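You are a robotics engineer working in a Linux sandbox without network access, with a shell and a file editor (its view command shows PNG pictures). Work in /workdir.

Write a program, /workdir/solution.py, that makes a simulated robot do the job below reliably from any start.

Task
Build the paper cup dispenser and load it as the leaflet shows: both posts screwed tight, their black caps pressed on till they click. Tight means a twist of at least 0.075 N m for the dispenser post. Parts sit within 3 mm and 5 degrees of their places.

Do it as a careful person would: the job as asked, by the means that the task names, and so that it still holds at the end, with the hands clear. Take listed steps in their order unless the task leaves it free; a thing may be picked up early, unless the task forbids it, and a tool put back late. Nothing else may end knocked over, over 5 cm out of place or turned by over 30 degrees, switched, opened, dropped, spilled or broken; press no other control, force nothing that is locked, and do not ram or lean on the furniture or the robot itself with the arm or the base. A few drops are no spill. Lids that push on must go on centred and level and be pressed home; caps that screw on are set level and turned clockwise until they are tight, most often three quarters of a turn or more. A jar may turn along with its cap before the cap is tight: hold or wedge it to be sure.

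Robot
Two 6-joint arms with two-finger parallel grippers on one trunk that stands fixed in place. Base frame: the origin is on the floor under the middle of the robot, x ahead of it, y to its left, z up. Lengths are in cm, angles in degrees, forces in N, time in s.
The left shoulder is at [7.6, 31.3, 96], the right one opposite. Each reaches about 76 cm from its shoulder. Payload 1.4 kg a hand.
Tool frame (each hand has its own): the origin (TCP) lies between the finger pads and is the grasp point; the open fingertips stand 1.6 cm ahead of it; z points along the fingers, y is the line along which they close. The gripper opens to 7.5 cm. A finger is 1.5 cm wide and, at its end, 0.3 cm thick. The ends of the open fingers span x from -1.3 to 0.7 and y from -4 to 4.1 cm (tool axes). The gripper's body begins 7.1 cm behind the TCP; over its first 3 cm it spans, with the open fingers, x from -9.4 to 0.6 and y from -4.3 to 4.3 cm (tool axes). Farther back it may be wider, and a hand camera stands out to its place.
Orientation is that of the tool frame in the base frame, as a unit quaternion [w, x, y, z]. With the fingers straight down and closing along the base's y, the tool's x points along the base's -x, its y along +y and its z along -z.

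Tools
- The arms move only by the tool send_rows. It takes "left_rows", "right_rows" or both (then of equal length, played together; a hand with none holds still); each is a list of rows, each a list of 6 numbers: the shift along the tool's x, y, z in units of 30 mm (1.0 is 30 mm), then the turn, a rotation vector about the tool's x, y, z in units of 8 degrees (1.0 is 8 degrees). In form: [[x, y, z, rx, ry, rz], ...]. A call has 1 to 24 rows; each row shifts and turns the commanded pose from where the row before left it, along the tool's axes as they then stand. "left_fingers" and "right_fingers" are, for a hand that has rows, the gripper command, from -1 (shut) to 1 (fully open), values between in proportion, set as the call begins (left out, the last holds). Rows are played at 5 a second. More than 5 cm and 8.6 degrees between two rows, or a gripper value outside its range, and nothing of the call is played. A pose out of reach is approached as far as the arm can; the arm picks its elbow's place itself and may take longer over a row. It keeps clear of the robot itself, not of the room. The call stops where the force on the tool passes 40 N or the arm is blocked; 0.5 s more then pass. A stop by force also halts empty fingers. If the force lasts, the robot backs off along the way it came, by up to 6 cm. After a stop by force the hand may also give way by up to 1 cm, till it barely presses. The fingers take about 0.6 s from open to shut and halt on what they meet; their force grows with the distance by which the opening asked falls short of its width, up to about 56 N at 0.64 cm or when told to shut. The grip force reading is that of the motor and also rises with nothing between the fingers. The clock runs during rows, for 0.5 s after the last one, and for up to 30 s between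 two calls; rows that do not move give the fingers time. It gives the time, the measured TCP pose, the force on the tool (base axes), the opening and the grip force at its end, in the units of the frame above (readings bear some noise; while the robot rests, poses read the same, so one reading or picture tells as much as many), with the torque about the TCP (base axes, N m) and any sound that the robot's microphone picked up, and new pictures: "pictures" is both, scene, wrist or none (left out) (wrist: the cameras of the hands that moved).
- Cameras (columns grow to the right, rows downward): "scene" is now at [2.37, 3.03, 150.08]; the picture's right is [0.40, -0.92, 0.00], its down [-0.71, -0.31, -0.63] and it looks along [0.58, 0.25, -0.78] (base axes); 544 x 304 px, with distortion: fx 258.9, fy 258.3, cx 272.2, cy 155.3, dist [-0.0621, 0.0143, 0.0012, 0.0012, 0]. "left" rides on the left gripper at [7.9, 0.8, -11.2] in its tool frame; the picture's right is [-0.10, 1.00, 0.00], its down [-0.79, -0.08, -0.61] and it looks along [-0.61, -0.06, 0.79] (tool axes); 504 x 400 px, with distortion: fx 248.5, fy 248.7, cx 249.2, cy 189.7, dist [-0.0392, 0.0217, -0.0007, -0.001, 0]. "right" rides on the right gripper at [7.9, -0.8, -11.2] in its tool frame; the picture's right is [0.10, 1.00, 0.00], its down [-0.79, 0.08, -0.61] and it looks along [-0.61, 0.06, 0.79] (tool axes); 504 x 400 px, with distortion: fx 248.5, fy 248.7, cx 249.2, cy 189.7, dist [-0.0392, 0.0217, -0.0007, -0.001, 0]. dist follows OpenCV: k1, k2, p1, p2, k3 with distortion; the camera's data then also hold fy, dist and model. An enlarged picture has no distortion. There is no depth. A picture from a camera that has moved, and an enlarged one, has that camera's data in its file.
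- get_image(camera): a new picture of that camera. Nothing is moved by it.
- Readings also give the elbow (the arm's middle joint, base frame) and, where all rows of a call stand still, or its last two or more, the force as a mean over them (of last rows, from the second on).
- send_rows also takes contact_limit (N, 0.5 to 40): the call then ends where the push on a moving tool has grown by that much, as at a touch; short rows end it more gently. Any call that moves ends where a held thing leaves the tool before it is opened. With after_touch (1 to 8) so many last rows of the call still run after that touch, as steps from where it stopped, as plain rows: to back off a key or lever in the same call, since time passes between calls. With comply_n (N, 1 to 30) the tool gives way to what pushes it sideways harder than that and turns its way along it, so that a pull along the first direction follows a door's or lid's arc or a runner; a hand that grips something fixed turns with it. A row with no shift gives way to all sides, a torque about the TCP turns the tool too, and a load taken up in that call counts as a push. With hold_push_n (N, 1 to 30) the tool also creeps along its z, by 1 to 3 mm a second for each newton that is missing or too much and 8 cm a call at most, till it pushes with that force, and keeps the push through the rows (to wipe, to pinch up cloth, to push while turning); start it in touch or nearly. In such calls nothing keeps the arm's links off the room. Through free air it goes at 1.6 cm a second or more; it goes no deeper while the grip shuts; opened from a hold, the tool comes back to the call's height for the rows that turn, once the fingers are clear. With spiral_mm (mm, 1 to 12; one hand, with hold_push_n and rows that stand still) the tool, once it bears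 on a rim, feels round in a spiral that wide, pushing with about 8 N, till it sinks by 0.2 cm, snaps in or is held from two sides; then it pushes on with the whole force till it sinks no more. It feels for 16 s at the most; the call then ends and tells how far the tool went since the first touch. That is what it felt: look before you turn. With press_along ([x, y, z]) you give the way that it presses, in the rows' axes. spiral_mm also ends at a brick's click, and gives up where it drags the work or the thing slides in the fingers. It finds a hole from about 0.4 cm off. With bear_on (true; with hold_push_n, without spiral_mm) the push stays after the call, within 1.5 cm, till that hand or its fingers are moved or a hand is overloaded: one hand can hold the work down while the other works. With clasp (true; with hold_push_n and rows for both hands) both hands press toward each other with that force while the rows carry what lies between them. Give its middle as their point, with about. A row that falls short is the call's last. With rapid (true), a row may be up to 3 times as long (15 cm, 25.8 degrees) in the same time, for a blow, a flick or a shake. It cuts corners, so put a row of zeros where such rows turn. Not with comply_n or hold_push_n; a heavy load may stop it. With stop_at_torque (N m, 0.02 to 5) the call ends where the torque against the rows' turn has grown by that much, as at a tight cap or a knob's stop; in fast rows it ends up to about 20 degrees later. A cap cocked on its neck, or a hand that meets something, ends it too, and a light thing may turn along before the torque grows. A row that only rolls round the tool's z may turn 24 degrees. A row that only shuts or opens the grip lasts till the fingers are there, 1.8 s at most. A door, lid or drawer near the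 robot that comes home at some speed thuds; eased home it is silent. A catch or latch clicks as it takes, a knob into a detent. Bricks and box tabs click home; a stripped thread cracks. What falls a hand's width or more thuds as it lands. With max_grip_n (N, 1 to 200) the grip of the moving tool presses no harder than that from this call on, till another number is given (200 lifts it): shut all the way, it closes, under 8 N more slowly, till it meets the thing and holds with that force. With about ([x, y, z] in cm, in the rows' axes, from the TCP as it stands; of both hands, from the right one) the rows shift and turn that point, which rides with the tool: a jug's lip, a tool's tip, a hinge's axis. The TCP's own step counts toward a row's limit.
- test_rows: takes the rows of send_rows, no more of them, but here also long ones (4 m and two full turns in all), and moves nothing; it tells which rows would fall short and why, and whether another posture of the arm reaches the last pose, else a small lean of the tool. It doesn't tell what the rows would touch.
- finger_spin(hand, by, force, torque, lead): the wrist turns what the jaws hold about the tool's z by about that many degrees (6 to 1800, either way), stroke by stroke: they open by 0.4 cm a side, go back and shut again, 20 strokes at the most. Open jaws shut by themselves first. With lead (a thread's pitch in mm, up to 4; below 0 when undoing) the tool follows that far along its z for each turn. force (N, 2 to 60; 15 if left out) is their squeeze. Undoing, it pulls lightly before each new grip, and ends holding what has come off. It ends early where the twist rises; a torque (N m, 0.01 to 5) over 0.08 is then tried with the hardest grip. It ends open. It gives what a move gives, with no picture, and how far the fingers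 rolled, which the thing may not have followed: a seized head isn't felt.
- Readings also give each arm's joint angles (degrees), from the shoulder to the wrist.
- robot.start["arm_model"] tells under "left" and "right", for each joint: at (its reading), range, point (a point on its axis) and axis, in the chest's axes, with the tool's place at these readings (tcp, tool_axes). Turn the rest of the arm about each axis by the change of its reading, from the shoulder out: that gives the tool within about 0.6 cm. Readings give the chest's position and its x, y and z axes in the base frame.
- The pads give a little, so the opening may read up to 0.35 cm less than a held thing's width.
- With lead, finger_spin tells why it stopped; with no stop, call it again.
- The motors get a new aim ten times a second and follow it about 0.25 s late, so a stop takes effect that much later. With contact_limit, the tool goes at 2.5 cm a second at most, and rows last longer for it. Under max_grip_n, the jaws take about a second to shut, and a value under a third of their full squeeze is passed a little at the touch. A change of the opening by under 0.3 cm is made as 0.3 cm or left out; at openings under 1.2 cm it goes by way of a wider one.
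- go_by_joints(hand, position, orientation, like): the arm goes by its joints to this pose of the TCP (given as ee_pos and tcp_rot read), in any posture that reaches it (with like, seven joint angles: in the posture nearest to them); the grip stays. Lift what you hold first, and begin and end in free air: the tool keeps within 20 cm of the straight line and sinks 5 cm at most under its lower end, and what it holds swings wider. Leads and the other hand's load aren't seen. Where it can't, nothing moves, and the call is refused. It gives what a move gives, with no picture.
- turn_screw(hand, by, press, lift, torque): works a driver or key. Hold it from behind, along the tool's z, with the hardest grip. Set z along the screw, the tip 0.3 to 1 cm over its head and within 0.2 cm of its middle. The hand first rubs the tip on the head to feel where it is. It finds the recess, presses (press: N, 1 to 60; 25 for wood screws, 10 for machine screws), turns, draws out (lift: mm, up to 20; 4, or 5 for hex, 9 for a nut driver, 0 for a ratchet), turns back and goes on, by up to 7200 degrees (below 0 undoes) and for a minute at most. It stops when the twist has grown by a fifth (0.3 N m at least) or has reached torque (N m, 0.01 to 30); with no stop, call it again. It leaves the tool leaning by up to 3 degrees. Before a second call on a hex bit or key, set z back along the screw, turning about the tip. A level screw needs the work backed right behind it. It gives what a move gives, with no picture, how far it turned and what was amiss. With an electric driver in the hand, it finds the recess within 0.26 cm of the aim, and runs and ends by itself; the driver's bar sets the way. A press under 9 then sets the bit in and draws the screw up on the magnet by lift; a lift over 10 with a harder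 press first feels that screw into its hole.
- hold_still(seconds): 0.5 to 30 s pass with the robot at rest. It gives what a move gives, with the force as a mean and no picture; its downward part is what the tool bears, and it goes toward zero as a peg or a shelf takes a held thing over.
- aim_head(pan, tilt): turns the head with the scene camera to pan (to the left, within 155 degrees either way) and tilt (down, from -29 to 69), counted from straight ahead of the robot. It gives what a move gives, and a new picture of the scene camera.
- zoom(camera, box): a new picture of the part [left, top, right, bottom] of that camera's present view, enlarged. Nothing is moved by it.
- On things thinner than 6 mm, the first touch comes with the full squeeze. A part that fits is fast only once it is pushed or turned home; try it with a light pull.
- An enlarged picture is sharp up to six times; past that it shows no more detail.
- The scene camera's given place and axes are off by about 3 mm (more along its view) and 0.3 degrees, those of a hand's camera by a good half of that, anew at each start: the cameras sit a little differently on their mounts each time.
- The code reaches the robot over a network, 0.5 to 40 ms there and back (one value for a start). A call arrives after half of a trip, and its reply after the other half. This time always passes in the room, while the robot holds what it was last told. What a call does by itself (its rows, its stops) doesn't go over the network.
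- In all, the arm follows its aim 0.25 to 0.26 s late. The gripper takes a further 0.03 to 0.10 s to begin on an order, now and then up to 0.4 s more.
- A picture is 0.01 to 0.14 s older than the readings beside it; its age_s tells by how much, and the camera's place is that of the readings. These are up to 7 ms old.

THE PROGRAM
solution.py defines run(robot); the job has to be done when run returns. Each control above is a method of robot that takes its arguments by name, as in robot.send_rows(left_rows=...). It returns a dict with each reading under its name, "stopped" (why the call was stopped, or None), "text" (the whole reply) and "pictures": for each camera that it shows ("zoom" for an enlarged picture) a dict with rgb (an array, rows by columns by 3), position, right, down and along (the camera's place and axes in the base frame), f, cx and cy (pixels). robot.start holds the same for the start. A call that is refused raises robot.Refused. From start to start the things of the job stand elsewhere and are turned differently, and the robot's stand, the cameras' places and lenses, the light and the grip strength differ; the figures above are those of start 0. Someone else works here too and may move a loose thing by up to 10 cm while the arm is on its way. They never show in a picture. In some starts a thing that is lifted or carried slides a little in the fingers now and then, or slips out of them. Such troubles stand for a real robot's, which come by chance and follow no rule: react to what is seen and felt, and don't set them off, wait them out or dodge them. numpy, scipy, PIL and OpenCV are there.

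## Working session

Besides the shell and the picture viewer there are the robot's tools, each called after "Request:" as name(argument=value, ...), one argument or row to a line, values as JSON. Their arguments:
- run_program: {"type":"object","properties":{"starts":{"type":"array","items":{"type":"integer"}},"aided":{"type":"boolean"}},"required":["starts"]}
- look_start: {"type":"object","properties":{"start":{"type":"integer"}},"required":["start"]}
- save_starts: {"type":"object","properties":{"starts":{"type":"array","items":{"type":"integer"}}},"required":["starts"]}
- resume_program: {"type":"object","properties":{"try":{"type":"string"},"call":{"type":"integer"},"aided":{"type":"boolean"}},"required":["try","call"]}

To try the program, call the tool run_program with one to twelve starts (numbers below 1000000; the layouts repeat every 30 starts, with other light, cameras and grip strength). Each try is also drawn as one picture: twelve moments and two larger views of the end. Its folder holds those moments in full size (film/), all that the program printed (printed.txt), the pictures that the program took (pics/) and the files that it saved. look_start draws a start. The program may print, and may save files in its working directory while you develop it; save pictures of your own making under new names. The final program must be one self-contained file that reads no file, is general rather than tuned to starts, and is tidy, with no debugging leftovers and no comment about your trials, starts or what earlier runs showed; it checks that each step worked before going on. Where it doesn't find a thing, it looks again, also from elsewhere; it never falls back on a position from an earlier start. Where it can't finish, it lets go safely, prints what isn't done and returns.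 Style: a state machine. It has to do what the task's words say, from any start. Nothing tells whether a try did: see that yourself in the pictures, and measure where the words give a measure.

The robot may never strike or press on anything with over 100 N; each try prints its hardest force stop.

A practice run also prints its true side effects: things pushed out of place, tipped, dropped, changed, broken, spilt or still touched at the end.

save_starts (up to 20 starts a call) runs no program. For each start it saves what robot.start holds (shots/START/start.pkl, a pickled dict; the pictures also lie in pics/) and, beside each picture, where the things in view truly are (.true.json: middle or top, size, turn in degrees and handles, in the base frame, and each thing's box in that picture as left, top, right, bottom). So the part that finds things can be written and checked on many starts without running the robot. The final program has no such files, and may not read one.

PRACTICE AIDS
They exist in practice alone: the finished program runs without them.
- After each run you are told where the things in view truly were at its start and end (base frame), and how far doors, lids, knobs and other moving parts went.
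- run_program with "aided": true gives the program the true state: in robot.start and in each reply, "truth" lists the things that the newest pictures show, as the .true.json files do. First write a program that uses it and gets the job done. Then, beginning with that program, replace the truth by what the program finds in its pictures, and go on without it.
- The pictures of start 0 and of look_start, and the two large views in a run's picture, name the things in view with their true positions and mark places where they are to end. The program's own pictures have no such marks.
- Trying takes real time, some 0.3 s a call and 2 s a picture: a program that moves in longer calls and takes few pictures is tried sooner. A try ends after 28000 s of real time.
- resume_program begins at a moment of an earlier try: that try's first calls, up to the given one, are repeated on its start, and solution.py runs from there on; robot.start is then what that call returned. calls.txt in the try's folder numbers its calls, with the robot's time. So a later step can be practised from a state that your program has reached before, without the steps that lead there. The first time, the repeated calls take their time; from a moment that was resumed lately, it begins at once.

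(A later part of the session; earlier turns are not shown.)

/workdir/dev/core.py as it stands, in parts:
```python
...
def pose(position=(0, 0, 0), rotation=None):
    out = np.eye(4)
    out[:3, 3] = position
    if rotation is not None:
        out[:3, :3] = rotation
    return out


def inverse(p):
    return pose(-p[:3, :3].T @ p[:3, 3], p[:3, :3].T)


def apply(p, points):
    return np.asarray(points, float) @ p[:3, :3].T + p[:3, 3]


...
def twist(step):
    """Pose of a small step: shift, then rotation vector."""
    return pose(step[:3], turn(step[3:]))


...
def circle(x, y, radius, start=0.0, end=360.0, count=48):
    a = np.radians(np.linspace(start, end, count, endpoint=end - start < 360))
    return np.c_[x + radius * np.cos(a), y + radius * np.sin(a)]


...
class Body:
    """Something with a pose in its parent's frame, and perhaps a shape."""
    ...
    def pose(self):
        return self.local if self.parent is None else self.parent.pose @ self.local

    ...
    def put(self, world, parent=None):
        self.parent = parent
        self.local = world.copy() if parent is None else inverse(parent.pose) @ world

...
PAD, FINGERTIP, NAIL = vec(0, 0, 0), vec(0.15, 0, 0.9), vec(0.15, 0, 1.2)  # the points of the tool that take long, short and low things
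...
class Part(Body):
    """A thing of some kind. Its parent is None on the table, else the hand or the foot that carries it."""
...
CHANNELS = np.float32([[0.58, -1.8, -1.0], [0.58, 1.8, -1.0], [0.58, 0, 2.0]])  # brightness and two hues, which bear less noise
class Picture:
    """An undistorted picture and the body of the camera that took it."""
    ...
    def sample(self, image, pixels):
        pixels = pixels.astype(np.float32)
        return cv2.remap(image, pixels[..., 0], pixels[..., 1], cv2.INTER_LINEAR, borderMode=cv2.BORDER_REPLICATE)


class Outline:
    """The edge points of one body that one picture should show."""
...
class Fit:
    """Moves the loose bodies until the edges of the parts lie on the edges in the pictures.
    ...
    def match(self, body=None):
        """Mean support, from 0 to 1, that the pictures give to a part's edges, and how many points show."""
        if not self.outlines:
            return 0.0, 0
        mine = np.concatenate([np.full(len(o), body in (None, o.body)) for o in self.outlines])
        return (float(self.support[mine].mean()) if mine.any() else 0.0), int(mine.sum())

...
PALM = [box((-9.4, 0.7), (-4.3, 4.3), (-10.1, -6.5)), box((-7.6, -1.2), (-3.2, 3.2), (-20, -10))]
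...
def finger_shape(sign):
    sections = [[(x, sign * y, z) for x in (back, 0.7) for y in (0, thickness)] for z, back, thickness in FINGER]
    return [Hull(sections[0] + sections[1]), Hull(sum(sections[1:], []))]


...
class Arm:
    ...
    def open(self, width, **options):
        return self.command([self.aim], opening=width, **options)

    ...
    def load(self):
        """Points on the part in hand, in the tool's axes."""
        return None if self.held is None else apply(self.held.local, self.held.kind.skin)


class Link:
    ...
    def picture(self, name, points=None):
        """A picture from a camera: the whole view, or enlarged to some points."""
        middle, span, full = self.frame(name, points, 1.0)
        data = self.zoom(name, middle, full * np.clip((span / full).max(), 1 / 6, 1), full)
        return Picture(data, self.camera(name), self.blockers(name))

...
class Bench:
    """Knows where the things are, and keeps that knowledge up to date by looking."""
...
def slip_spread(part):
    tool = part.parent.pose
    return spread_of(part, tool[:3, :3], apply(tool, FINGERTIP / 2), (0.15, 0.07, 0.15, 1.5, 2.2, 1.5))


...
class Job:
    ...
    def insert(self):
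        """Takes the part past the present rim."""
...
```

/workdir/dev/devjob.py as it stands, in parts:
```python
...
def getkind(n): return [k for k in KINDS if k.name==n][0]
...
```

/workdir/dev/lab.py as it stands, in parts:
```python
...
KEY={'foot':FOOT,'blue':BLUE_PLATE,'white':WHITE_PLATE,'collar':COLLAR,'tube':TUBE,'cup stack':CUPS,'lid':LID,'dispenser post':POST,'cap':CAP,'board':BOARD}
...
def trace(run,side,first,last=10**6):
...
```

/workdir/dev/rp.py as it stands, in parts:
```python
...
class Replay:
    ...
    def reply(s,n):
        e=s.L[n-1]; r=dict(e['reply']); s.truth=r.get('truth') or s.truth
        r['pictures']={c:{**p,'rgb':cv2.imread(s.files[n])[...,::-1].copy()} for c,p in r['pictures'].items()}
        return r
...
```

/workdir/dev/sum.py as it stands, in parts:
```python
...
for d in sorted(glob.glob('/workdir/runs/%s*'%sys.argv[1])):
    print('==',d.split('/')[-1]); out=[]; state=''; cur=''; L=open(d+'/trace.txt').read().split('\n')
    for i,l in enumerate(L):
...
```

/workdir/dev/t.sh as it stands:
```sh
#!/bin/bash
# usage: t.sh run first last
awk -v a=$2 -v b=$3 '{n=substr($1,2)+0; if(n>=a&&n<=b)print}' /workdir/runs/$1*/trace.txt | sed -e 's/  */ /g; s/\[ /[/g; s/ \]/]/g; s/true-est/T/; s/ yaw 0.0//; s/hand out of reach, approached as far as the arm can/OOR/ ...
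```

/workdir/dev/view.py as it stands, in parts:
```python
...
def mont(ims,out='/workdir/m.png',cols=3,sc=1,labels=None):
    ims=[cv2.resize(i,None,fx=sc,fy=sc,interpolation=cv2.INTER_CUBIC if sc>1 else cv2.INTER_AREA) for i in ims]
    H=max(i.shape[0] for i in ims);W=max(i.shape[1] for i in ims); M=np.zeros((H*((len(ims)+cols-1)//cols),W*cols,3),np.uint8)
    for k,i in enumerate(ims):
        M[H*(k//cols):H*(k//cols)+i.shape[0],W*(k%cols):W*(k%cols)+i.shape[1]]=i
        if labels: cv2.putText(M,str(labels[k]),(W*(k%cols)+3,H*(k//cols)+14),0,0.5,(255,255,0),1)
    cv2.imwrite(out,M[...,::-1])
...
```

```bash
cd /workdir; dev/t.sh 027_start183 455 476 230; dev/t.sh 027_start195 420 466 230
```

```text
[456 676s] check board 0.68 board 0.73 foot 0.52 lid 0.61 white plate 0.66 cups 0.51 cap 0.45 cap 0.41
[456 676s] LOOK_AHEAD
[456 676s] CHOOSE
[459 676s] best_of white plate 0.62 from first 0.10 0.3 T [0.31 0.32 -0.04] tilt 0 z0 1.6
[459 676s] look ['s6', 'l6', 'r5'] all 0.69 foot 0.72/12 moved [0. -0. -0.] 0.0 T [0.18 0.19 1.15] tilt 0 z0 0.0
[459 676s] PICK white plate right w 2.6 at [4.62 0. 1.1] tilt 49 cost 2.4 
[463 684s] look ['r1', 'r2'] all 0.72 white plate 0.78/493 moved [-0.06 0. 0.05] 0.2 T [0.37 0.27 -0.08] tilt 0 z0 1.6
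[465 685s] look ['r1'] all 0.70 white plate 0.74/234 moved [-0.02 -0. -0.] 0.0 T [0.39 0.27 -0.08] tilt 0 z0 1.6
[471 691s] settle False miss [0.17 -0.01 0.23] lag [0.19 0.46 -0.15 -0.38 -0.01 -0.33]
[472 692s] LIFT opening 2.52
[474 693s] best_of white plate 0.59 from first 0.10 1.1 T [0.31 0.28 -0.12] tilt 0 z0 4.4
[474 693s] look ['r1'] all 0.62 white plate 0.60/230 moved [-0.03 -0.01 -0.01] 0.1 off [-26.19 8.39 4.55] lean 0.3 yaw 86.2 T [0.34 0.29 -0.11] tilt 0 z0 4.4
[474 693s] REDIRECT
[474 693s] SETBACK in redirect white plate no way to put the white plate down
[474 693s] RECOVER
[475 693s] best_of white plate 0.59 from first 0.00 0.0 T [0.34 0.29 -0.11] tilt 0 z0 4.4
[475 693s] look ['r1'] all 0.62 white plate 0.60/230 moved [-0.01 0. 0.01] 0.0 off [-26.19 8.39 4.56] lean 0.3 yaw 86.2 T [0.34 0.29 -0.11] tilt 0 z0 4.4
[475 693s] REVIEW
[421 624s] INSPECT
[424 624s] look ['s5', 'l3', 'r4'] all 0.54 foot 0.67/102 moved [0.02 0.01 -0.] 0.0 off [0. 0. 8.4] lean 0.4 T [0.1 -0.05 1.14] tilt 0 z0 0.0
[424 624s] best_of collar 0.59 from first 0.15 0.3 T [0.07 -0.03 -0.08] tilt 0 z0 8.4
[424 624s] look ['s5', 'l3', 'r4'] all 0.66 collar 0.63/585 moved [-0.01 0. -0.01] 0.0 off [-0. -0.06 8.5] lean 0.6 T [0.08 -0.04 -0.07] tilt 0 z0 8.4
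[424 624s] REVIEW
[433 635s] check board 0.76 board 0.75 foot 0.58 lid 0.64 white plate 0.65 cups 0.52 cap 0.50 cap 0.39 tube 0.30
[433 635s] LOOK_AHEAD
[433 635s] CHOOSE
[436 635s] best_of tube 0.38 from first 0.22 0.3 T [0.12 -0.01 0.02] tilt 11 z0 -0.2
[436 635s] look ['s5', 'l6', 'r6'] all 0.65 foot 0.54/15 moved [-0.01 -0.01 -0.] 0.0 T [0.12 -0.05 1.14] tilt 0 z0 0.0
[436 635s] PICK tube left w 5.5 at [0. 0. 8.2] tilt 63 cost 0.8 
[440 641s] look ['l1', 'l2'] all 0.47 tube 0.32/427 moved [0.04 -0.01 -0.01] 0.3 T [-0.02 -0.03 0.08] tilt 11 z0 -0.2
[442 643s] look ['l2'] all 0.45 tube 0.34/282 moved [-0.03 -0. 0.01] 0.1 T [0.01 -0.04 0.07] tilt 11 z0 -0.2
[448 648s] settle False miss [0.04 0.04 -0.08] lag [-0.08 0.56 -0.13 0.24 0.3 0.3]
[449 650s] LIFT opening 5.41
[451 652s] best_of tube 0.33 from first 0.09 0.8 T [0.11 -0.09 -0.07] tilt 12 z0 1.6
[451 652s] look ['l1'] all 0.47 tube 0.34/237 moved [-0.05 -0.03 -0.13] 0.2 off [18.19 -16.33 2.47] lean 12.2 T [0.15 -0.04 0.06] tilt 12 z0 1.6
[451 652s] REDIRECT
[451 652s] CARRY tube left w 5.5 at [0.12 0.05 8.27] tilt 62 cost 0.3 
[453 656s] best_of tube 0.31 from first 1.97 7.3 T [-0.1 -0.02 1.71] tilt 0 z0 12.6
[453 656s] look ['l1'] all 0.47 tube 0.37/207 moved [0.11 -0.08 0.08] 0.3 off [-0.14 -0.99 11.06] lean 7.3 T [-0.2 0.04 1.63] tilt 0 z0 12.6
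[453 656s] SETBACK in carry tube the tube has slid in the fingers
[453 656s] RECOVER
[455 657s] best_of tube 0.40 from first 0.17 0.8 T [-0.31 -0.01 1.7] tilt 0 z0 13.5
[455 657s] look ['l2'] all 0.52 tube 0.41/242 moved [-0.09 -0. -0.08] 0.2 off [-0. -0.71 11.79] lean 6.2 T [-0.23 -0.01 1.78] tilt 0 z0 13.5
[455 657s] REVIEW
[462 663s] check board 0.76 board 0.75 foot 0.60 lid 0.64 white plate 0.64 cups 0.51 cap 0.49 cap 0.39
[462 663s] REDIRECT
[462 663s] CARRY tube left w 5.5 at [0.26 0.09 10.17] tilt 56 cost 0.2 
[464 669s] best_of tube 0.37 from first 2.17 8.3 T [1.05 -0.9 2.67] tilt 8 z0 13.5
[464 669s] look ['l2'] all 0.47 tube 0.44/211 moved [-0.13 -0.14 -0.03] 0.3 off [0.56 2.12 11.29] lean 9.0 T [1.16 -0.75 2.7] tilt 8 z0 13.5
[464 669s] SETBACK in carry tube the tube has slid in the fingers
[464 669s] RECOVER
[465 669s] best_of tube 0.42 from first 0.51 0.2 T [0.79 -0.41 2.86] tilt 8 z0 13.5
[465 669s] look ['l2'] all 0.48 tube 0.44/211 moved [0.03 -0.04 0.03] 0.1 off [0.19 1.71 11.26] lean 9.1 T [0.76 -0.37 2.83] tilt 8 z0 13.5
[465 669s] REVIEW
```

```bash
cd /workdir; dev/t.sh 027_start182 420 545 200
```

```text
[421 730s] check board 0.71 board 0.77 foot 0.59 lid 0.66 white plate 0.63 cups 0.47 cap 0.48 cap 0.39 tube 0.28
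[421 730s] LOOK_AHEAD
[421 730s] CHOOSE
[424 730s] best_of tube 0.33 from first 0.10 0.3 T [-0.2 0.33 0.14] tilt 0 z0 0.0
[424 730s] look ['s5', 'l6', 'r6'] all 0.61 foot 0.45/33 moved [-0.01 -0.01 -0.] 0.0 T [0.04 0.29 1.12] tilt 0 z0 0.0
[424 730s] PICK tube left w 5.5 at [0. 0. 8.2] tilt 49 cost 0.5 
[428 738s] look ['l1', 'l2'] all 0.51 tube 0.35/461 moved [0.09 -0.04 -0.07] 0.4 T [-0.25 0.39 0.15] tilt 0 z0 0.0
[430 739s] look ['l2'] all 0.52 tube 0.40/314 moved [0. 0. 0.] 0.2 T [-0.24 0.39 0.15] tilt 0 z0 0.0
[433 742s] settle True miss [-0.02 -0.05 0.07] lag [-0.21 0.29 0.42 -0.25 -0.3 0.3]
[434 744s] LIFT opening 5.44
[436 745s] best_of tube 0.39 from first 0.14 1.1 T [-0.24 0.46 0.04] tilt 0 z0 2.0
[436 745s] look ['l2'] all 0.51 tube 0.39/271 moved [-0.06 0.07 -0.06] 0.1 off [13.05 -18.57 2.04] lean 0.9 T [-0.19 0.4 0.1] tilt 0 z0 2.0
[436 745s] REDIRECT
[436 745s] CARRY tube left w 5.5 at [-0.01 0.05 7.93] tilt 48 cost 0.2 
[438 750s] best_of tube 0.37 from first 1.90 4.8 T [-1.52 0.08 -0.87] tilt 0 z0 12.5
[438 750s] look ['l2'] all 0.52 tube 0.43/245 moved [0.01 0.01 0.05] 0.1 off [-0.01 -1.66 13.47] lean 4.4 T [-1.52 0.07 -0.92] tilt 0 z0 12.5
[438 750s] SETBACK in carry tube the tube has slid in the fingers
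[438 750s] RECOVER
[439 750s] best_of tube 0.43 from first 0.02 0.0 T [-1.53 0.1 -0.93] tilt 0 z0 12.5
[439 750s] look ['l2'] all 0.51 tube 0.43/273 moved [-0. 0. -0.] 0.0 off [-0.03 -1.66 13.47] lean 4.4 T [-1.53 0.09 -0.92] tilt 0 z0 12.5
[439 750s] REVIEW
[446 756s] check board 0.71 board 0.77 foot 0.61 lid 0.65 white plate 0.62 cups 0.48 cap 0.48 cap 0.37
[446 756s] REDIRECT
[446 756s] CARRY tube left w 5.5 at [-1.16 0.06 7.25] tilt 43 cost 0.2 
[448 762s] best_of tube 0.35 from first 0.95 2.3 T [-1.25 0.13 -0.16] tilt 5 z0 11.1
[448 762s] look ['l2'] all 0.47 tube 0.34/286 moved [-0.08 -0.17 0.01] 0.2 off [0.12 0.94 11.5] lean 3.1 T [-1.17 0.29 -0.18] tilt 5 z0 11.1
[450 762s] look ['l1', 's4'] all 0.55 tube 0.35/210 moved [0.01 -0.02 -0.01] 0.0 off [0.1 0.93 11.48] lean 3.1 T [-1.18 0.31 -0.16] tilt 5 z0 11.1
[452 762s] look ['l2', 's5'] all 0.52 tube 0.22/313 moved [-0.01 -0.02 0.01] 0.3 off [0.09 0.94 11.49] lean 2.9 T [-1.16 0.31 -0.17] tilt 5 z0 11.1
[454 768s] look ['r1'] all 0.50 tube 0.13/46 moved [0. -0. -0.] 0.0 off [0.09 0.91 11.51] lean 2.9 T [-1.08 0.3 -0.08] tilt 5 z0 11.1
[456 768s] best_of tube 0.25 from first 0.03 0.3 T [-1.05 0.35 -0.08] tilt 5 z0 11.1
[456 768s] look ['l2', 'r3'] all 0.47 tube 0.28/452 moved [-0.04 -0.04 0.03] 0.8 off [0.03 0.99 11.53] lean 2.4 T [-0.97 0.33 -0.11] tilt 5 z0 11.1
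[456 768s] ALIGN
[459 770s] look ['l2', 'r5'] all 0.49 tube 0.13/452 moved [-0.18 0.11 -0.16] 1.6 off [0.06 0.12 11.49] lean 1.9 T [-0.88 0.37 -0.06] tilt 3 z0 11.2
[465 776s] settle False off [0.01 -0.02 10.92] lean 1.5 miss [-0.02 -0.01 0.03] lag [-0.19 0.32 0.28 -0.11 0.07 -0.3]
[467 776s] look ['l2', 'r5'] all 0.49 tube 0.21/456 moved [0.08 0.12 -0.14] 0.9 off [0.12 -0.12 10.78] lean 1.0 T [-0.92 0.28 0.15] tilt 2 z0 10.7
[471 780s] settle True off [0.01 -0.01 10.79] lean 0.8 miss [-0.01 -0.02 0.16] lag [0.19 0.35 0.26 -0.14 -0.14 0.25]
[473 780s] look ['l2', 'r5'] all 0.50 tube 0.25/462 moved [0.04 -0.02 -0.07] 1.2 off [-0.01 -0.05 10.72] lean 0.4 T [-0.96 0.3 0.21] tilt 2 z0 10.7
[474 782s] settle True off [-0.02 -0.01 10.71] lean 0.7 miss [-0.01 0.02 0.24] lag [-0.08 0.33 0.27 -0.12 -0.13 -0.19]
[474 782s] INSERT
[484 791s] feed False off [-0.09 -0.16 10.15] lean 1.2 miss [-0.17 0.07 -0.15] lag [0.17 0.86 1.03 1.13 -0.92 0.35]
[485 796s] wiggle 0.8 off [-0.11 -0.16 10.1] lean 1.4 lag [0.06 0.91 0.86 1.34 -0.63 0.25]
[485 796s] feed False off [-0.11 -0.16 10.1] lean 1.4 miss [-0.17 0.09 -0.1] lag [0.06 0.91 0.86 1.34 -0.63 0.25]
[486 801s] wiggle 1.3 off [-0.19 -0.02 10.06] lean 1.8 lag [0.17 0.72 1.26 0.67 -0.52 -0.06]
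[487 802s] feed True off [-0.15 0.02 9.99] lean 1.6 miss [0. 0.15 0.01] lag [-0.06 1.02 1.14 0.73 0.39 -0.15]
[487 802s] feed True off [-0.15 0.02 9.99] lean 1.6 miss [0. 0.15 0.01] lag [-0.06 1.02 1.14 0.73 0.39 -0.15]
[489 802s] look ['l2', 'r5'] all 0.33 tube 0.08/279 moved [0.01 0.07 -0.09] 0.6 off [-0.08 -0. 9.91] lean 1.1 T [-1.53 0.22 0.52] tilt 18 z0 9.7
[489 802s] SLIDE
[489 802s] feed True off [-0.08 -0. 9.91] lean 1.1 miss [-0.01 0.08 0.09] lag [-0.06 1.02 1.14 0.73 0.39 -0.15]
[489 802s] feed False off [-0.08 -0. 9.91] lean 1.1 miss [-0.01 0.08 -0.51] lag [-0.06 1.02 1.14 0.73 0.39 -0.15]
[489 802s] RELEASE turned 0
[491 805s] INSPECT
[494 805s] look ['s5', 'l2', 'r3'] all 0.66 foot 0.75/35 moved [-0.05 0.03 -0.] 0.1 off [0. 0. 9.6] lean 0.4 T [0.08 0.25 1.12] tilt 0 z0 0.0 FOOT [-0.05 0.03 -0.]
[494 805s] best_of tube 0.23 from first 1.11 2.1 T [17.96 2.11 -12.88] tilt 90 z0 -0.7
[494 805s] look ['s5', 'l2', 'r3'] all 0.56 tube 0.27/528 moved [-0.03 -0. -0.] 0.2 off [-0.04 0. 10.7] lean 1.8 T [18. 2.11 -12.88] tilt 90 z0 -0.7
[498 808s] look ['s5', 'l2', 'r3'] all 0.65 foot 0.85/25 moved [0. -0.01 -0.] 0.1 off [0. 0. 9.6] lean 0.4 T [0.08 0.26 1.12] tilt 0 z0 0.0
[498 808s] best_of tube 0.30 from first 0.13 4.0 T [17.58 1.92 -11.64] tilt 90 z0 -0.7
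[498 808s] look ['s5', 'l2', 'r3'] all 0.59 tube 0.34/319 moved [0.15 0.03 -0.01] 1.1 off [0.03 -0.11 9.48] lean 5.4 T [17.34 1.89 -11.63] tilt 90 z0 -0.7
[502 810s] look ['s5', 'l2', 'r3'] all 0.65 foot 0.84/24 moved [-0. 0. -0.] 0.0 off [0. -0. 9.6] lean 0.4 T [0.08 0.26 1.12] tilt 0 z0 0.0
[502 810s] best_of tube 0.27 from first 0.17 5.1 T [17.49 1.94 -11.59] tilt 90 z0 -0.7
[502 810s] look ['s5', 'l2', 'r3'] all 0.58 tube 0.27/311 moved [-0.02 -0. 0.01] 0.0 off [0.02 0.07 9.44] lean 5.5 T [17.51 1.94 -11.6] tilt 90 z0 -0.7
[502 810s] SETBACK in inspect tube the tube does not sit right
[502 810s] RECOVER
[502 810s] REVIEW
[511 821s] check board 0.70 board 0.77 foot 0.51 lid 0.64 white plate 0.63 cups 0.49 cap 0.49 cap 0.38
[511 821s] LOOK_AHEAD
[511 821s] CHOOSE
[511 821s] PICK tube left w 5.5 at [0. 0. 7.] tilt 28 cost 0.4 
[515 827s] SETBACK in pick tube the tube is not where it was
[515 827s] RECOVER
[515 827s] REVIEW
[522 831s] check board 0.70 board 0.78 foot 0.59 lid 0.65 white plate 0.63 cups 0.49 cap 0.49 cap 0.38
[539 831s] look ['s1'] all 0.60 foot 0.41/39 moved [-0. -0. 0.] 0.0 T [0.08 0.26 1.12] tilt 0 z0 0.0
[539 831s] look ['l1'] all 0.49 foot 0.53/41 moved [-0. -0. 0.] 0.0 T [0.09 0.26 1.12] tilt 0 z0 0.0
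[539 831s] look ['r1'] all 0.58 foot 0.47/40 moved [0. -0. 0.] 0.0 T [0.08 0.26 1.12] tilt 0 z0 0.0
[539 831s] look ['s3', 'l2', 'r2'] all 0.65 foot 0.71/213 moved [-0.01 -0.01 -0.] 0.0 T [0.1 0.27 1.13] tilt 0 z0 0.0
[539 831s] find tube 0.29 [70.68 14.58 75.6] lean 90 T [-0.08 0.32 0.2] tilt 90 z0 -0.7
[539 831s] LOOK_AHEAD
[539 831s] CHOOSE
[542 831s] best_of tube 0.34 from first 0.08 0.4 T [-0.14 0.33 0.22] tilt 90 z0 -0.7
[542 831s] look ['s5', 'l6', 'r6'] all 0.61 tube 0.34/457 moved [-0.05 -0. 0.06] 0.0 T [-0.09 0.33 0.17] tilt 90 z0 -0.7
[542 831s] SETBACK in choose tube no way to take the tube to its place
[542 831s] END fitted 4
```

```bash
cd /workdir; python dev/view.py 027_start195 451 453 464; cp m.png m0.png; python dev/view.py 027_start182 436 438 448 456; cat dev/view.py
```

```text
import sys,pickle,glob,cv2,numpy as np
def load(run): return pickle.load(open(glob.glob(f'/workdir/runs/{int(run):03d}_*/log.pkl')[0],'rb'))
def pics(L,pred=lambda t:True):
    return [(i,e['tag'],p) for i,e in enumerate(L['log']) for c,p in e['reply'].get('pictures',{}).items() if pred(e['tag'])]
def mont(ims,out='/workdir/m.png',cols=3,sc=1,labels=None):
    ims=[cv2.resize(i,None,fx=sc,fy=sc,interpolation=cv2.INTER_CUBIC if sc>1 else cv2.INTER_AREA) for i in ims]
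    H=max(i.shape[0] for i in ims);W=max(i.shape[1] for i in ims); M=np.zeros((H*((len(ims)+cols-1)//cols),W*cols,3),np.uint8)
    for k,i in enumerate(ims):
        M[H*(k//cols):H*(k//cols)+i.shape[0],W*(k%cols):W*(k%cols)+i.shape[1]]=i
        if labels: cv2.putText(M,str(labels[k]),(W*(k%cols)+3,H*(k//cols)+14),0,0.5,(255,255,0),1)
    cv2.imwrite(out,M[...,::-1])
def plot(series,size=(400,280),title='',lines=False,equal=False):
    W,H=size; im=np.full((H,W,3),255,np.uint8); cols=[(200,0,0),(0,0,220),(0,150,0),(200,120,0),(150,0,150),(0,150,150),(0,0,0)]
    A=np.vstack([np.c_[x,y] for x,y in series]); lo,hi=A.min(0),A.max(0); sp=np.maximum(hi-lo,1e-6)
    if equal: s=max(sp[0]/W,sp[1]/H); mid=(lo+hi)/2; sp=np.array([W,H])*s; lo=mid-sp/2; hi=mid+sp/2
    lo=lo-0.06*sp; sp=sp*1.12; P=lambda x,y:(int((x-lo[0])/sp[0]*W),int(H-(y-lo[1])/sp[1]*H))
    for ax in (0,1):
        st=10**np.floor(np.log10(sp[ax]/3)); st*=5 if sp[ax]/st>18 else 2 if sp[ax]/st>8 else 1
        for v in np.arange(np.ceil(lo[ax]/st),(lo[ax]+sp[ax])/st)*st:
            a,b=(P(v,lo[1]),P(v,lo[1]+sp[1])) if ax==0 else (P(lo[0],v),P(lo[0]+sp[0],v))
            cv2.line(im,a,b,(120,)*3 if abs(v)<1e-9 else (225,)*3); cv2.putText(im,'%g'%round(v,4),(a[0]+2,a[1]-3),0,0.35,(60,60,60))
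    for k,(x,y) in enumerate(series):
        p=[P(a,b) for a,b in zip(x,y)]
        for i,u in enumerate(p):
            cv2.circle(im,u,2,cols[k%7],-1)
            if lines and i: cv2.line(im,p[i-1],u,cols[k%7])
    cv2.putText(im,title,(40,14),0,0.45,(0,0,0)); cv2.rectangle(im,(0,0),(W-1,H-1),(0,0,0)); return im
def shots(run,cols=3,sc=1,pat='*'):
    fs=sorted(glob.glob('/workdir/runs/%03d_*/shot%s.[pj][np]g'%(run,pat))); mont([cv2.imread(f)[...,::-1] for f in fs],cols=cols,sc=sc,labels=[f.split('/')[-1][4:-4] for f in fs])
def show(run,calls,cols=3,sc=1):
    fs=[f for c in calls for f in sorted(glob.glob('/workdir/runs/%s*/shot%04d_*.jpg'%(run,c)))]; mont([cv2.imread(f)[...,::-1] for f in fs],cols=cols,sc=sc,labels=[f.split('/')[-1][4:-4] for f in fs])
if __name__=='__main__': show(sys.argv[1],[int(a) for a in sys.argv[2:]])
```

View /workdir/m0.png

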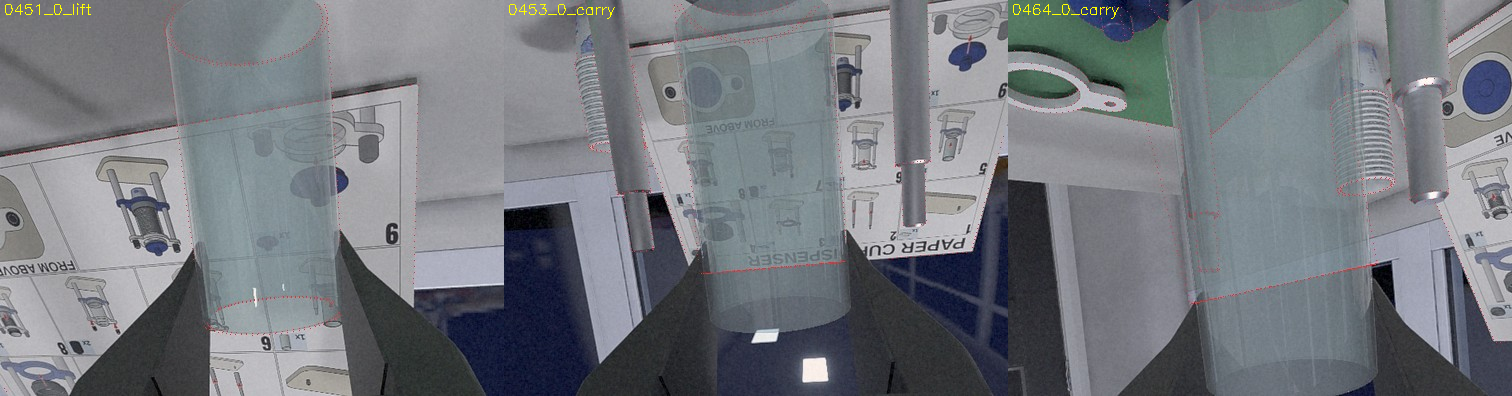

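View /workdir/m.png

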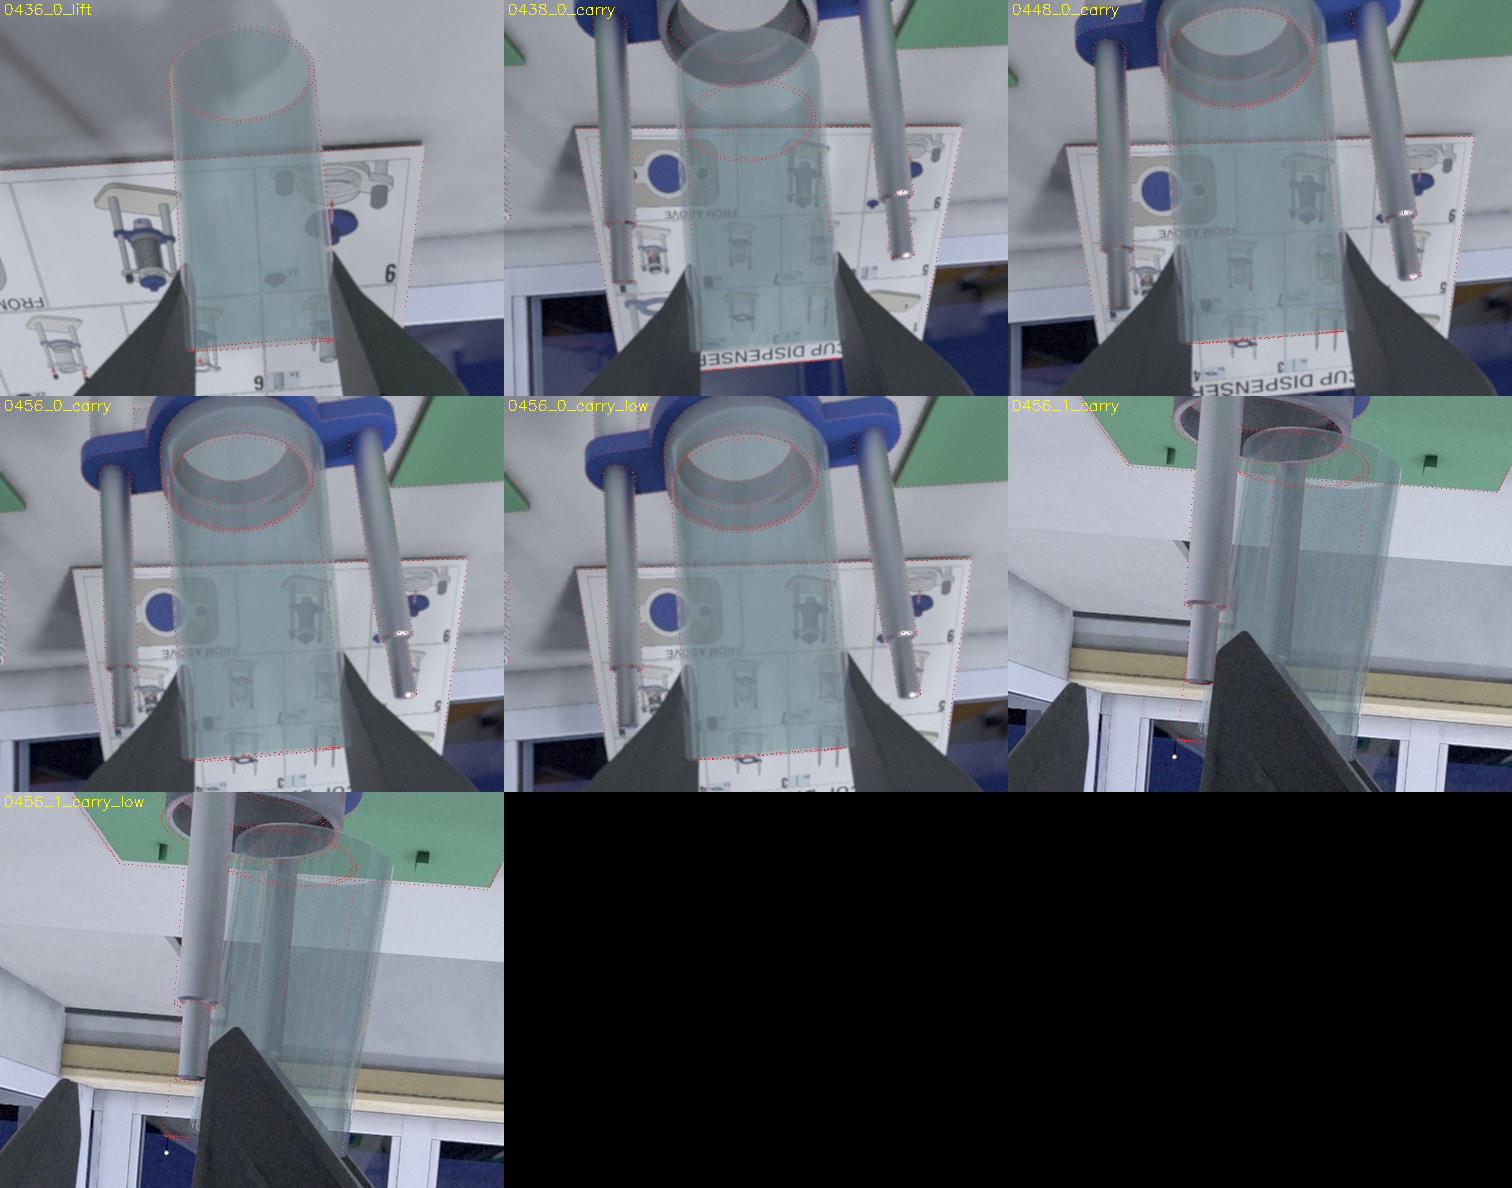

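```bash
cd /workdir; cat > t.py <<'E'
import sys; sys.path.insert(0,'dev')
from rp import *
from view import mont
ims=[]
for run,n in (('027_start195',452),('027_start182',437),('027_start182',455),('027_start183',422),('026_start133',425),('026_start173',471)):
    R=Replay(run,0); n=min(R.files,key=lambda k:abs(k-n-0.1)); rgb=R.reply(n)['pictures']['zoom']['rgb']
    f=cv2.GaussianBlur(rgb.astype(np.float32),(0,0),1.2); 
    g=f@np.float32([-0.75,1,-0.25]); lev=np.percentile(rgb,75)
    ims+=[rgb,np.clip(110+g/lev*1000,0,255).astype(np.uint8)[...,None].repeat(3,2)]
mont(ims,cols=4,sc=0.8)
E
python t.py
```

```text
(no output)
```

View /workdir/m.png

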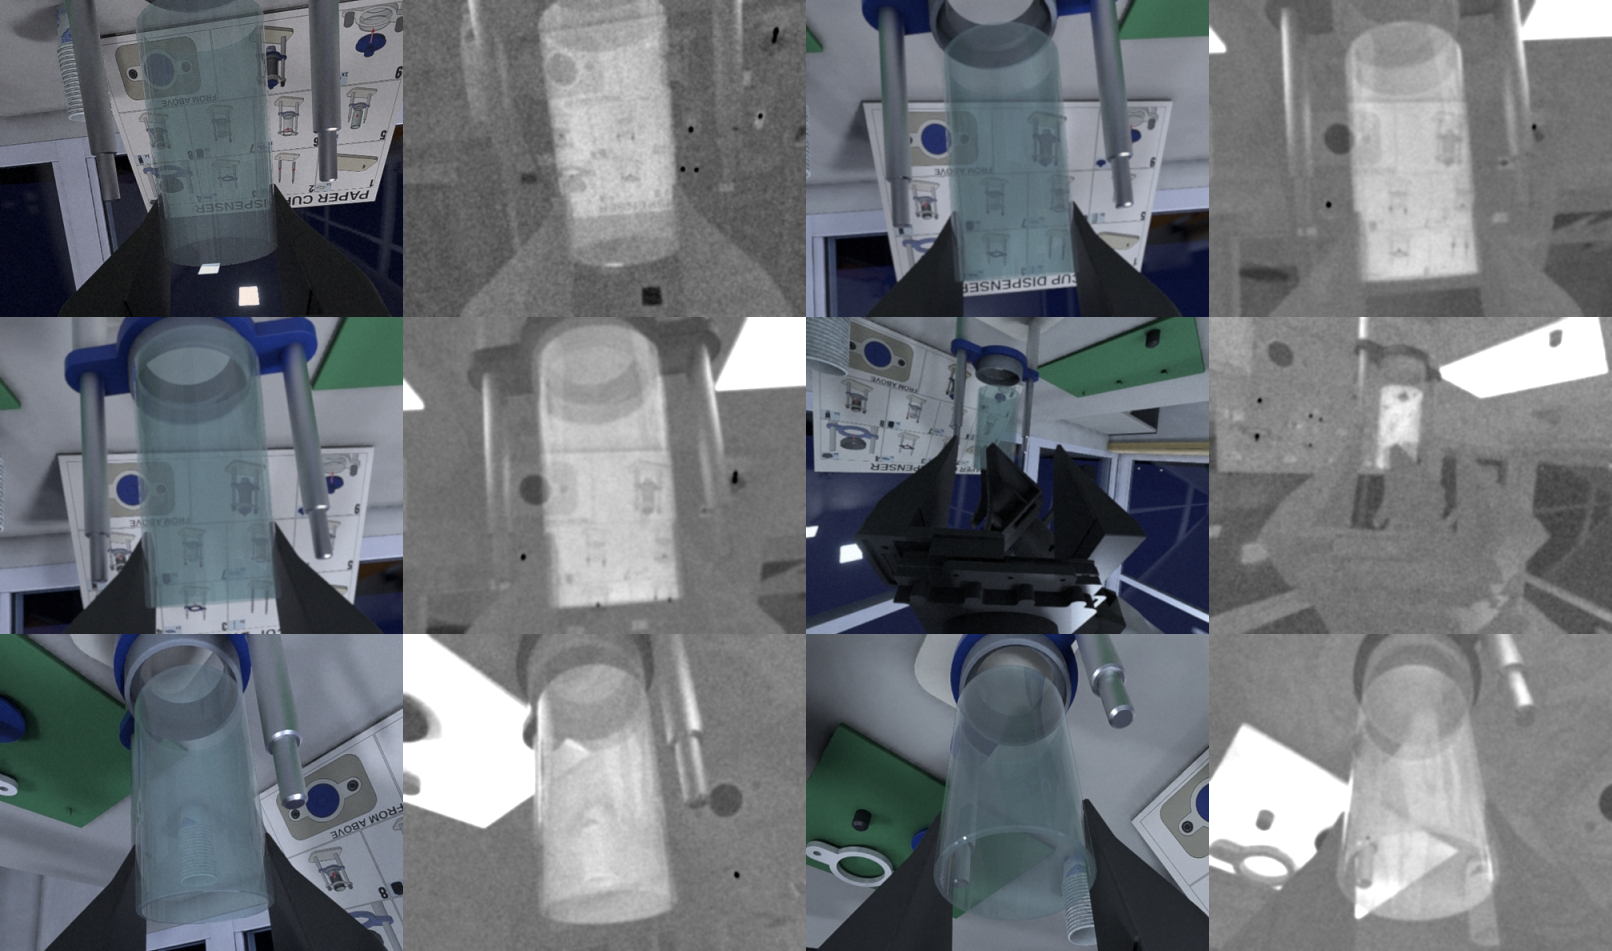

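```bash
cd /workdir; cat > dev/tubeset.py <<'E'
from rp import *
import re
def build(kindname,runs,out):
    S=[]
    for d in runs:
        run=d.split('/')[-1]
        try: R=Replay(run,0); tr=open(d+'/trace.txt').read().split('\n')
        except Exception as e: continue
        states=[(int(m[1]),m[2],l) for l in tr for m in [re.match(r'\[(\d+) \d+s\] ([A-Z_]+)\b',l)] if m]
        cur=None; lift=None
        for n,e in enumerate(R.L,1):
            st=[s for s in states if s[0]<n]
            if not st or 'fit' not in e: continue
            picks=[s for s in st if s[1]=='PICK']
            if not picks or ' %s '%kindname not in picks[-1][2][:30]: continue
            state=st[-1][1]
            if state not in('LIFT','CARRY','ALIGN','INSERT','INSPECT'): continue
            side='left' if ' left ' in picks[-1][2] else 'right'; k=len(e['fit'])
            cams=[R.L[m-1]['args']['camera'] for m in range(n-k+1,n+1)] if all(R.L[m-1]['name']=='zoom' for m in range(n-k+1,n+1)) else None
            if not cams: continue
            things=e['fit'][0][1]; arms=e['fit'][0][2]
            idx=[i for i,t in enumerate(things) if t[0]==kindname]
            if not idx: continue
            foot=[t[1] for t in things if t[0]=='foot'][0]
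            i=min(idx,key=lambda i:norm(things[i][1][:3,3]-arms[side][0][:3,3]))
            T=things[i][1]
            if state=='LIFT': lift=inverse(arms[side][0])@T
            truth=next((x['reply']['truth'] for x in R.L[:n][::-1] if x['reply'].get('truth')),None)
            kind=getkind(kindname); ts=[t for t in truth if [v for a,v in KEY.items() if a in t['name']][-1:]==[kind]]; fs=[t for t in truth if 'foot' in t['name']]
            if not ts: continue
            def err(T):
                mid=apply(T,(0,0,kind.height/2)); t=min(ts,key=lambda t:norm(t['centre']-mid)); e=t['centre']-mid
                if fs: e[:2]-=(fs[0]['centre']-foot[:3,3])[:2]
                return norm(e)
            bad=err(T)>0.45
            if bad and state!='INSPECT' and lift is not None and err(arms[side][0]@lift)<0.6: T=arms[side][0]@lift
            elif bad: continue
            S.append(dict(run=run,n=n,state=state,side=side,cams=cams,files=[R.files[m] for m in range(n-k+1,n+1)],data=[R.L[m-1]['reply']['pictures']['zoom'] for m in range(n-k+1,n+1)],poses=[f[0] for f in e['fit']],things=things,i=i,T=T,arms=arms,bad=bad))
    pickle.dump(S,open(out,'wb')); return S
def scene(s):
    hands={}; block=[]
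    for side,(T,op) in s['arms'].items():
        h=Body('hand',T,PALM); hands[side]=h; block+=[h]+[Body('f',pose((0,sg*op/2,0)),FS[sg],h) for sg in(-1,1)]
    pics=[Picture({**d,'rgb':cv2.imread(f)[...,::-1].copy()},Body(c,T),block) for d,f,c,T in zip(s['data'],s['files'],s['cams'],s['poses'])]
    things=[Part(getkind(n),T) for n,T in s['things']]; part=things[s['i']]; part.put(s['T'],hands[s['side']])
    return pics,things,part,hands[s['side']]
FS={sg:finger_shape(sg) for sg in(-1,1)}
if __name__=='__main__':
    runs=sorted(glob.glob('/workdir/runs/02[2-9]_*'))
    for k in sys.argv[1:]:
        S=build(k,runs,'/workdir/dev/set_%s.pkl'%k.replace(' ','')); print(k,len(S),collections.Counter((s['state'],len(s['cams']),s['bad']) for s in S))
E
OMP_NUM_THREADS=1 python dev/tubeset.py tube cups; cat dev/lab.py | head -40
```

```text
tube 184 Counter({('CARRY', 2, np.False_): 40, ('ALIGN', 2, np.False_): 40, ('CARRY', 1, np.False_): 32, ('INSPECT', 3, np.False_): 18, ('LIFT', 1, np.False_): 17, ('INSERT', 2, np.False_): 17, ('CARRY', 1, np.True_): 9, ('CARRY', 2, np.True_): 5, ('ALIGN', 2, np.True_): 4, ('LIFT', 1, np.True_): 2})
cups 161 Counter({('ALIGN', 2, np.False_): 48, ('INSERT', 2, np.False_): 22, ('CARRY', 2, np.False_): 21, ('CARRY', 1, np.False_): 15, ('LIFT', 1, np.False_): 13, ('INSPECT', 3, np.False_): 13, ('CARRY', 1, np.True_): 10, ('CARRY', 2, np.True_): 10, ('ALIGN', 2, np.True_): 6, ('INSERT', 2, np.True_): 2, ('LIFT', 1, np.True_): 1})
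import sys,glob; sys.path.insert(0,'/workdir/dev')
from view import *
import base as B
from rec import *
import os,importlib
_src='\n\n'.join(open(f).read() for f in sorted(glob.glob('/workdir/src/*.py')))
if not os.path.exists('/workdir/dev/core.py') or open('/workdir/dev/core.py').read()!=_src: open('/workdir/dev/core.py','w').write(_src)
from core import *
np.set_printoptions(precision=2,suppress=True,linewidth=170)
KEY={'foot':FOOT,'blue':BLUE_PLATE,'white':WHITE_PLATE,'collar':COLLAR,'tube':TUBE,'cup stack':CUPS,'lid':LID,'dispenser post':POST,'cap':CAP,'board':BOARD}
def bodies(truth):
    out=[]
    for t in truth:
        k=[v for a,v in KEY.items() if a in t['name']]
        if not k: continue
        k=k[-1]; Rm=turn_z(t['yaw'])@turn_x(t['tilt'])
        out.append(Part(k,pose([*t['centre'][:2],t['foot_top_z'][0]],Rm) if t['tilt']<3 else pose(t['centre'],Rm)@pose((0,0,-k.height/2))))
    return out
def draw(pic,parts,others=(),sc=1,gam=0.7):
    im=cv2.resize((255*(pic.rgb/255.)**gam).astype(np.uint8),None,fx=sc,fy=sc,interpolation=cv2.INTER_CUBIC)
    for b in parts:
        o=Outline(pic,b,list(parts)+list(others),pitch=5)
        for u in (o.pixels+0.5)*sc-0.5: cv2.circle(im,(int(round(u[0])),int(round(u[1]))),0 if sc<2 else 1,(255,40,40),-1)
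    return im
def world(link,truth,spread=0.06):
    bs=bodies(truth); W={}
    for b in sorted(bs,key=lambda b:-b.position[1]):
        n=b.name+('L' if b.name+'L' not in W else 'R') if b.name in('post','cap','board') else b.name.split()[0]
        W[n]=b; link.belief.reset(b,(spread,spread,0.02,0.05,0.05,0.5 if b.name in('foot','blue plate','white plate','board') else 0))
    return W
def corners(b,z=None):
    lo=np.min([s.low for s in b.shape],0); hi=np.max([s.high for s in b.shape],0)
    if z: lo[2],hi[2]=z
    return apply(b.pose,list(itertools.product(*zip(lo,hi))))
SHOTS=[]
def see(link,views,parts,others=(),keep=None):
    pics=[link.picture(n,p) for n,p in views]
    F=link.belief.fit(pics,parts,others); m=[F.match(p) for p in parts]; link.belief.accept(F)
    if keep is not None:
        for p in pics: SHOTS.append(draw(p,parts,others)); cv2.imwrite('shot%02d_%s.png'%(len(SHOTS),keep),SHOTS[-1][...,::-1])
```

```bash
cd /workdir; cat > t2.py <<'E'
import sys; sys.path.insert(0,'dev')
from tubeset import *
import core
TINT=np.linalg.inv(CHANNELS)@np.float32([-0.75,1,-0.25])
old=Outline.strength
def make(mode,a=1.5,lo=0.1,G0=8.5,K=1.5):
  def strength(self,reach):
    if not self.body.shape[0].clear or mode==0: return old(self,reach)
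    W=4
    steps = np.arange(-reach - 1-W, reach + 2+W)[None, :, None]
    grid = self.pixels[:, None] + steps * self.across[:, None]
    ks=(-2.5,0,2.5) if mode==1 else (-5,-2.5,0,2.5,5)
    rows = [self.picture.sample(self.picture.smooth, grid + k * self.along[:, None]) for k in ks]
    m=len(ks)//2; mean = (rows[m-1] + rows[m] + rows[m+1]) / 3
    slope = norm(mean[:, 2:] - mean[:, :-2], axis=2) / 2
    slope = np.maximum(slope - norm(rows[m+1] - rows[m-1], axis=2)[:, 1:-1] / 8, 0)[:,W:-W]/self.picture.noise
    loc=apply(inverse(self.body.pose),self.points); inw=(loc*(-1,-1,-10)+(0,0,50))@self.body.pose[:3,:3].T
    sign=np.sign((inw*self.pull).sum(1))[:,None]
    g=np.mean(rows,0)@TINT
    gs=ndimage.uniform_filter1d(g,3,axis=1); d=np.abs(gs-G0)
    s=(d[:,W+1-3:-W-1-3]-d[:,W+1+3:d.shape[1]-W-1+3])*sign
    inside=self.picture.inside(grid[:, 1+W:-1-W], 1)
    if mode==1: return slope*np.clip(s/a,lo,1)*inside
    dd=np.abs(ndimage.gaussian_filter1d(g,1.0,axis=1)-G0); ts=np.maximum((dd[:,:-2]-dd[:,2:])[:,W:-W]/2*sign,0)
    if mode==2: return ts*K*inside*np.clip(s/a,0,1)
    if mode==3: return (np.minimum(slope,3)+ts*K)*np.clip(s/a,lo,1)*inside
  return strength
class B:
    best_of=Bench.best_of
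def find(pics,things,part,hand):
    b=B(); b.things=things; tool=hand.pose@pose(FINGERTIP/2)
    steps = [np.zeros(6)] + [sign * step for sign in (-1, 1) for step in np.diag((0.8, 0, 0.8, 0, 12, 0))[[0, 2, 4]]]
    starts = [tool @ twist(step) @ inverse(tool) @ part.pose for step in steps + [2.2 * step for step in steps[1:]]]
    out=[]
    for st in starts:
        part.put(st,hand); sup,c=Fit(pics,[part],[part],2*slip_spread(part),things).match(); out.append((sup*c/(c+5),part.pose))
    return out
def err(T,U,h=10): return max(norm(apply(T,(0,0,z))-apply(U,(0,0,z))) for z in(0,h))
if __name__=='__main__':
  S=pickle.load(open('dev/set_tube.pkl','rb'))
  whole=[s for s in S if s['state'] in('LIFT','CARRY') and s['cams']==[s['side']]]
  seen=set(); W=[]
  for s in whole:
    if (s['run'],s['state']) not in seen: seen.add((s['run'],s['state'])); W.append(s)
  for a in sys.argv[1:]:
    args=eval(a); Outline.strength=make(*args); t0=time.time(); rows=[]
    for s in W:
        pics,things,part,hand=scene(s); T=part.pose; R=find(pics,things,part,hand)
        good=max([r[0] for r in R if err(r[1],T)<0.5],default=0); bad=max([r[0] for r in R if err(r[1],T)>0.8],default=0)
        rows.append((R[0][0],good,bad,err(R[0][1],T),bad/max(good,0.01)))
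    r=np.array(rows); print(a,len(r),'first',np.percentile(r[:,0],[0,10,50]),'ratio',np.sort(r[:,4])[::-1][:8],'med %.2f'%np.median(r[:,4]),'err',np.percentile(r[:,3],[50,90,100]),'%.0fs'%(time.time()-t0),flush=True)
E
export OMP_NUM_THREADS=1; (timeout 560 python t2.py "(0,)" "(1,)" > o1.txt 2>&1 &); timeout 560 python t2.py "(2,1.5,0,8.5,6)" "(3,1.5,0.1,8.5,4)"; sleep 5; cat o1.txt
```

```text
(2,1.5,0,8.5,6) 37 first [0.13 0.14 0.2 ] ratio [1.28 1.24 1.1  1.04 1.   0.99 0.97 0.97] med 0.72 err [0.22 0.41 0.66] 20s
(3,1.5,0.1,8.5,4) 37 first [0.2  0.22 0.28] ratio [1.24 1.07 0.98 0.97 0.95 0.95 0.94 0.92] med 0.70 err [0.16 0.38 0.62] 20s
(0,) 37 first [0.26 0.32 0.39] ratio [1.23 1.22 1.06 1.01 1.01 1.   0.97 0.96] med 0.77 err [0.01 0.27 0.63] 19s
(1,) 37 first [0.17 0.22 0.3 ] ratio [28.33  1.39  1.3   1.15  1.15  1.02  0.96  0.95] med 0.72 err [0.1  0.35 0.63] 19s
```

```bash
cd /workdir; cat > t3.py <<'E'
from t2 import *
from view import mont
S=pickle.load(open('dev/set_tube.pkl','rb'))
whole=[s for s in S if s['state'] in('LIFT','CARRY') and s['cams']==[s['side']]]
seen=set(); W=[]
for s in whole:
    if (s['run'],s['state']) not in seen: seen.add((s['run'],s['state'])); W.append(s)
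Outline.strength=make(*eval(sys.argv[1])); out=[]
def paint(pic,part,things,T,hand):
    part.put(T,hand); F=Fit([pic],[part],[part],1e-3*slip_spread(part),things,search=False)
    g=pic.smooth@TINT; im=np.clip(60+g*18,0,255).astype(np.uint8)[...,None].repeat(3,2)
    for u,w in zip(F.outlines[0].pixels,F.support): cv2.circle(im,(int(round(u[0])),int(round(u[1]))),1,(int(255*(1-w)),int(255*w),0),-1)
    return im
for s in W:
    pics,things,part,hand=scene(s); T=part.pose; R=find(pics,things,part,hand)
    good=max([r for r in R if err(r[1],T)<0.5],default=(0.01,T),key=lambda r:r[0]); bad=max([r for r in R if err(r[1],T)>0.8],default=(0,T),key=lambda r:r[0])
    out.append((bad[0]/good[0],s,good,bad))
out.sort(key=lambda o:-o[0]); ims=[]; L=[]
for r,s,good,bad in out[:4]:
    pics,things,part,hand=scene(s)
    ims+=[pics[0].rgb,paint(pics[0],part,things,good[1],hand),paint(pics[0],part,things,bad[1],hand)]; L+=['%s %d'%(s['run'],s['n']),'%.2f e%.2f'%(good[0],err(good[1],s['T'])),'%.2f e%.2f'%(bad[0],err(bad[1],s['T']))]
mont(ims,cols=3,labels=L)
E
OMP_NUM_THREADS=1 python t3.py "(2,1.5,0,8.5,6)"
```

```text
(no output)
```

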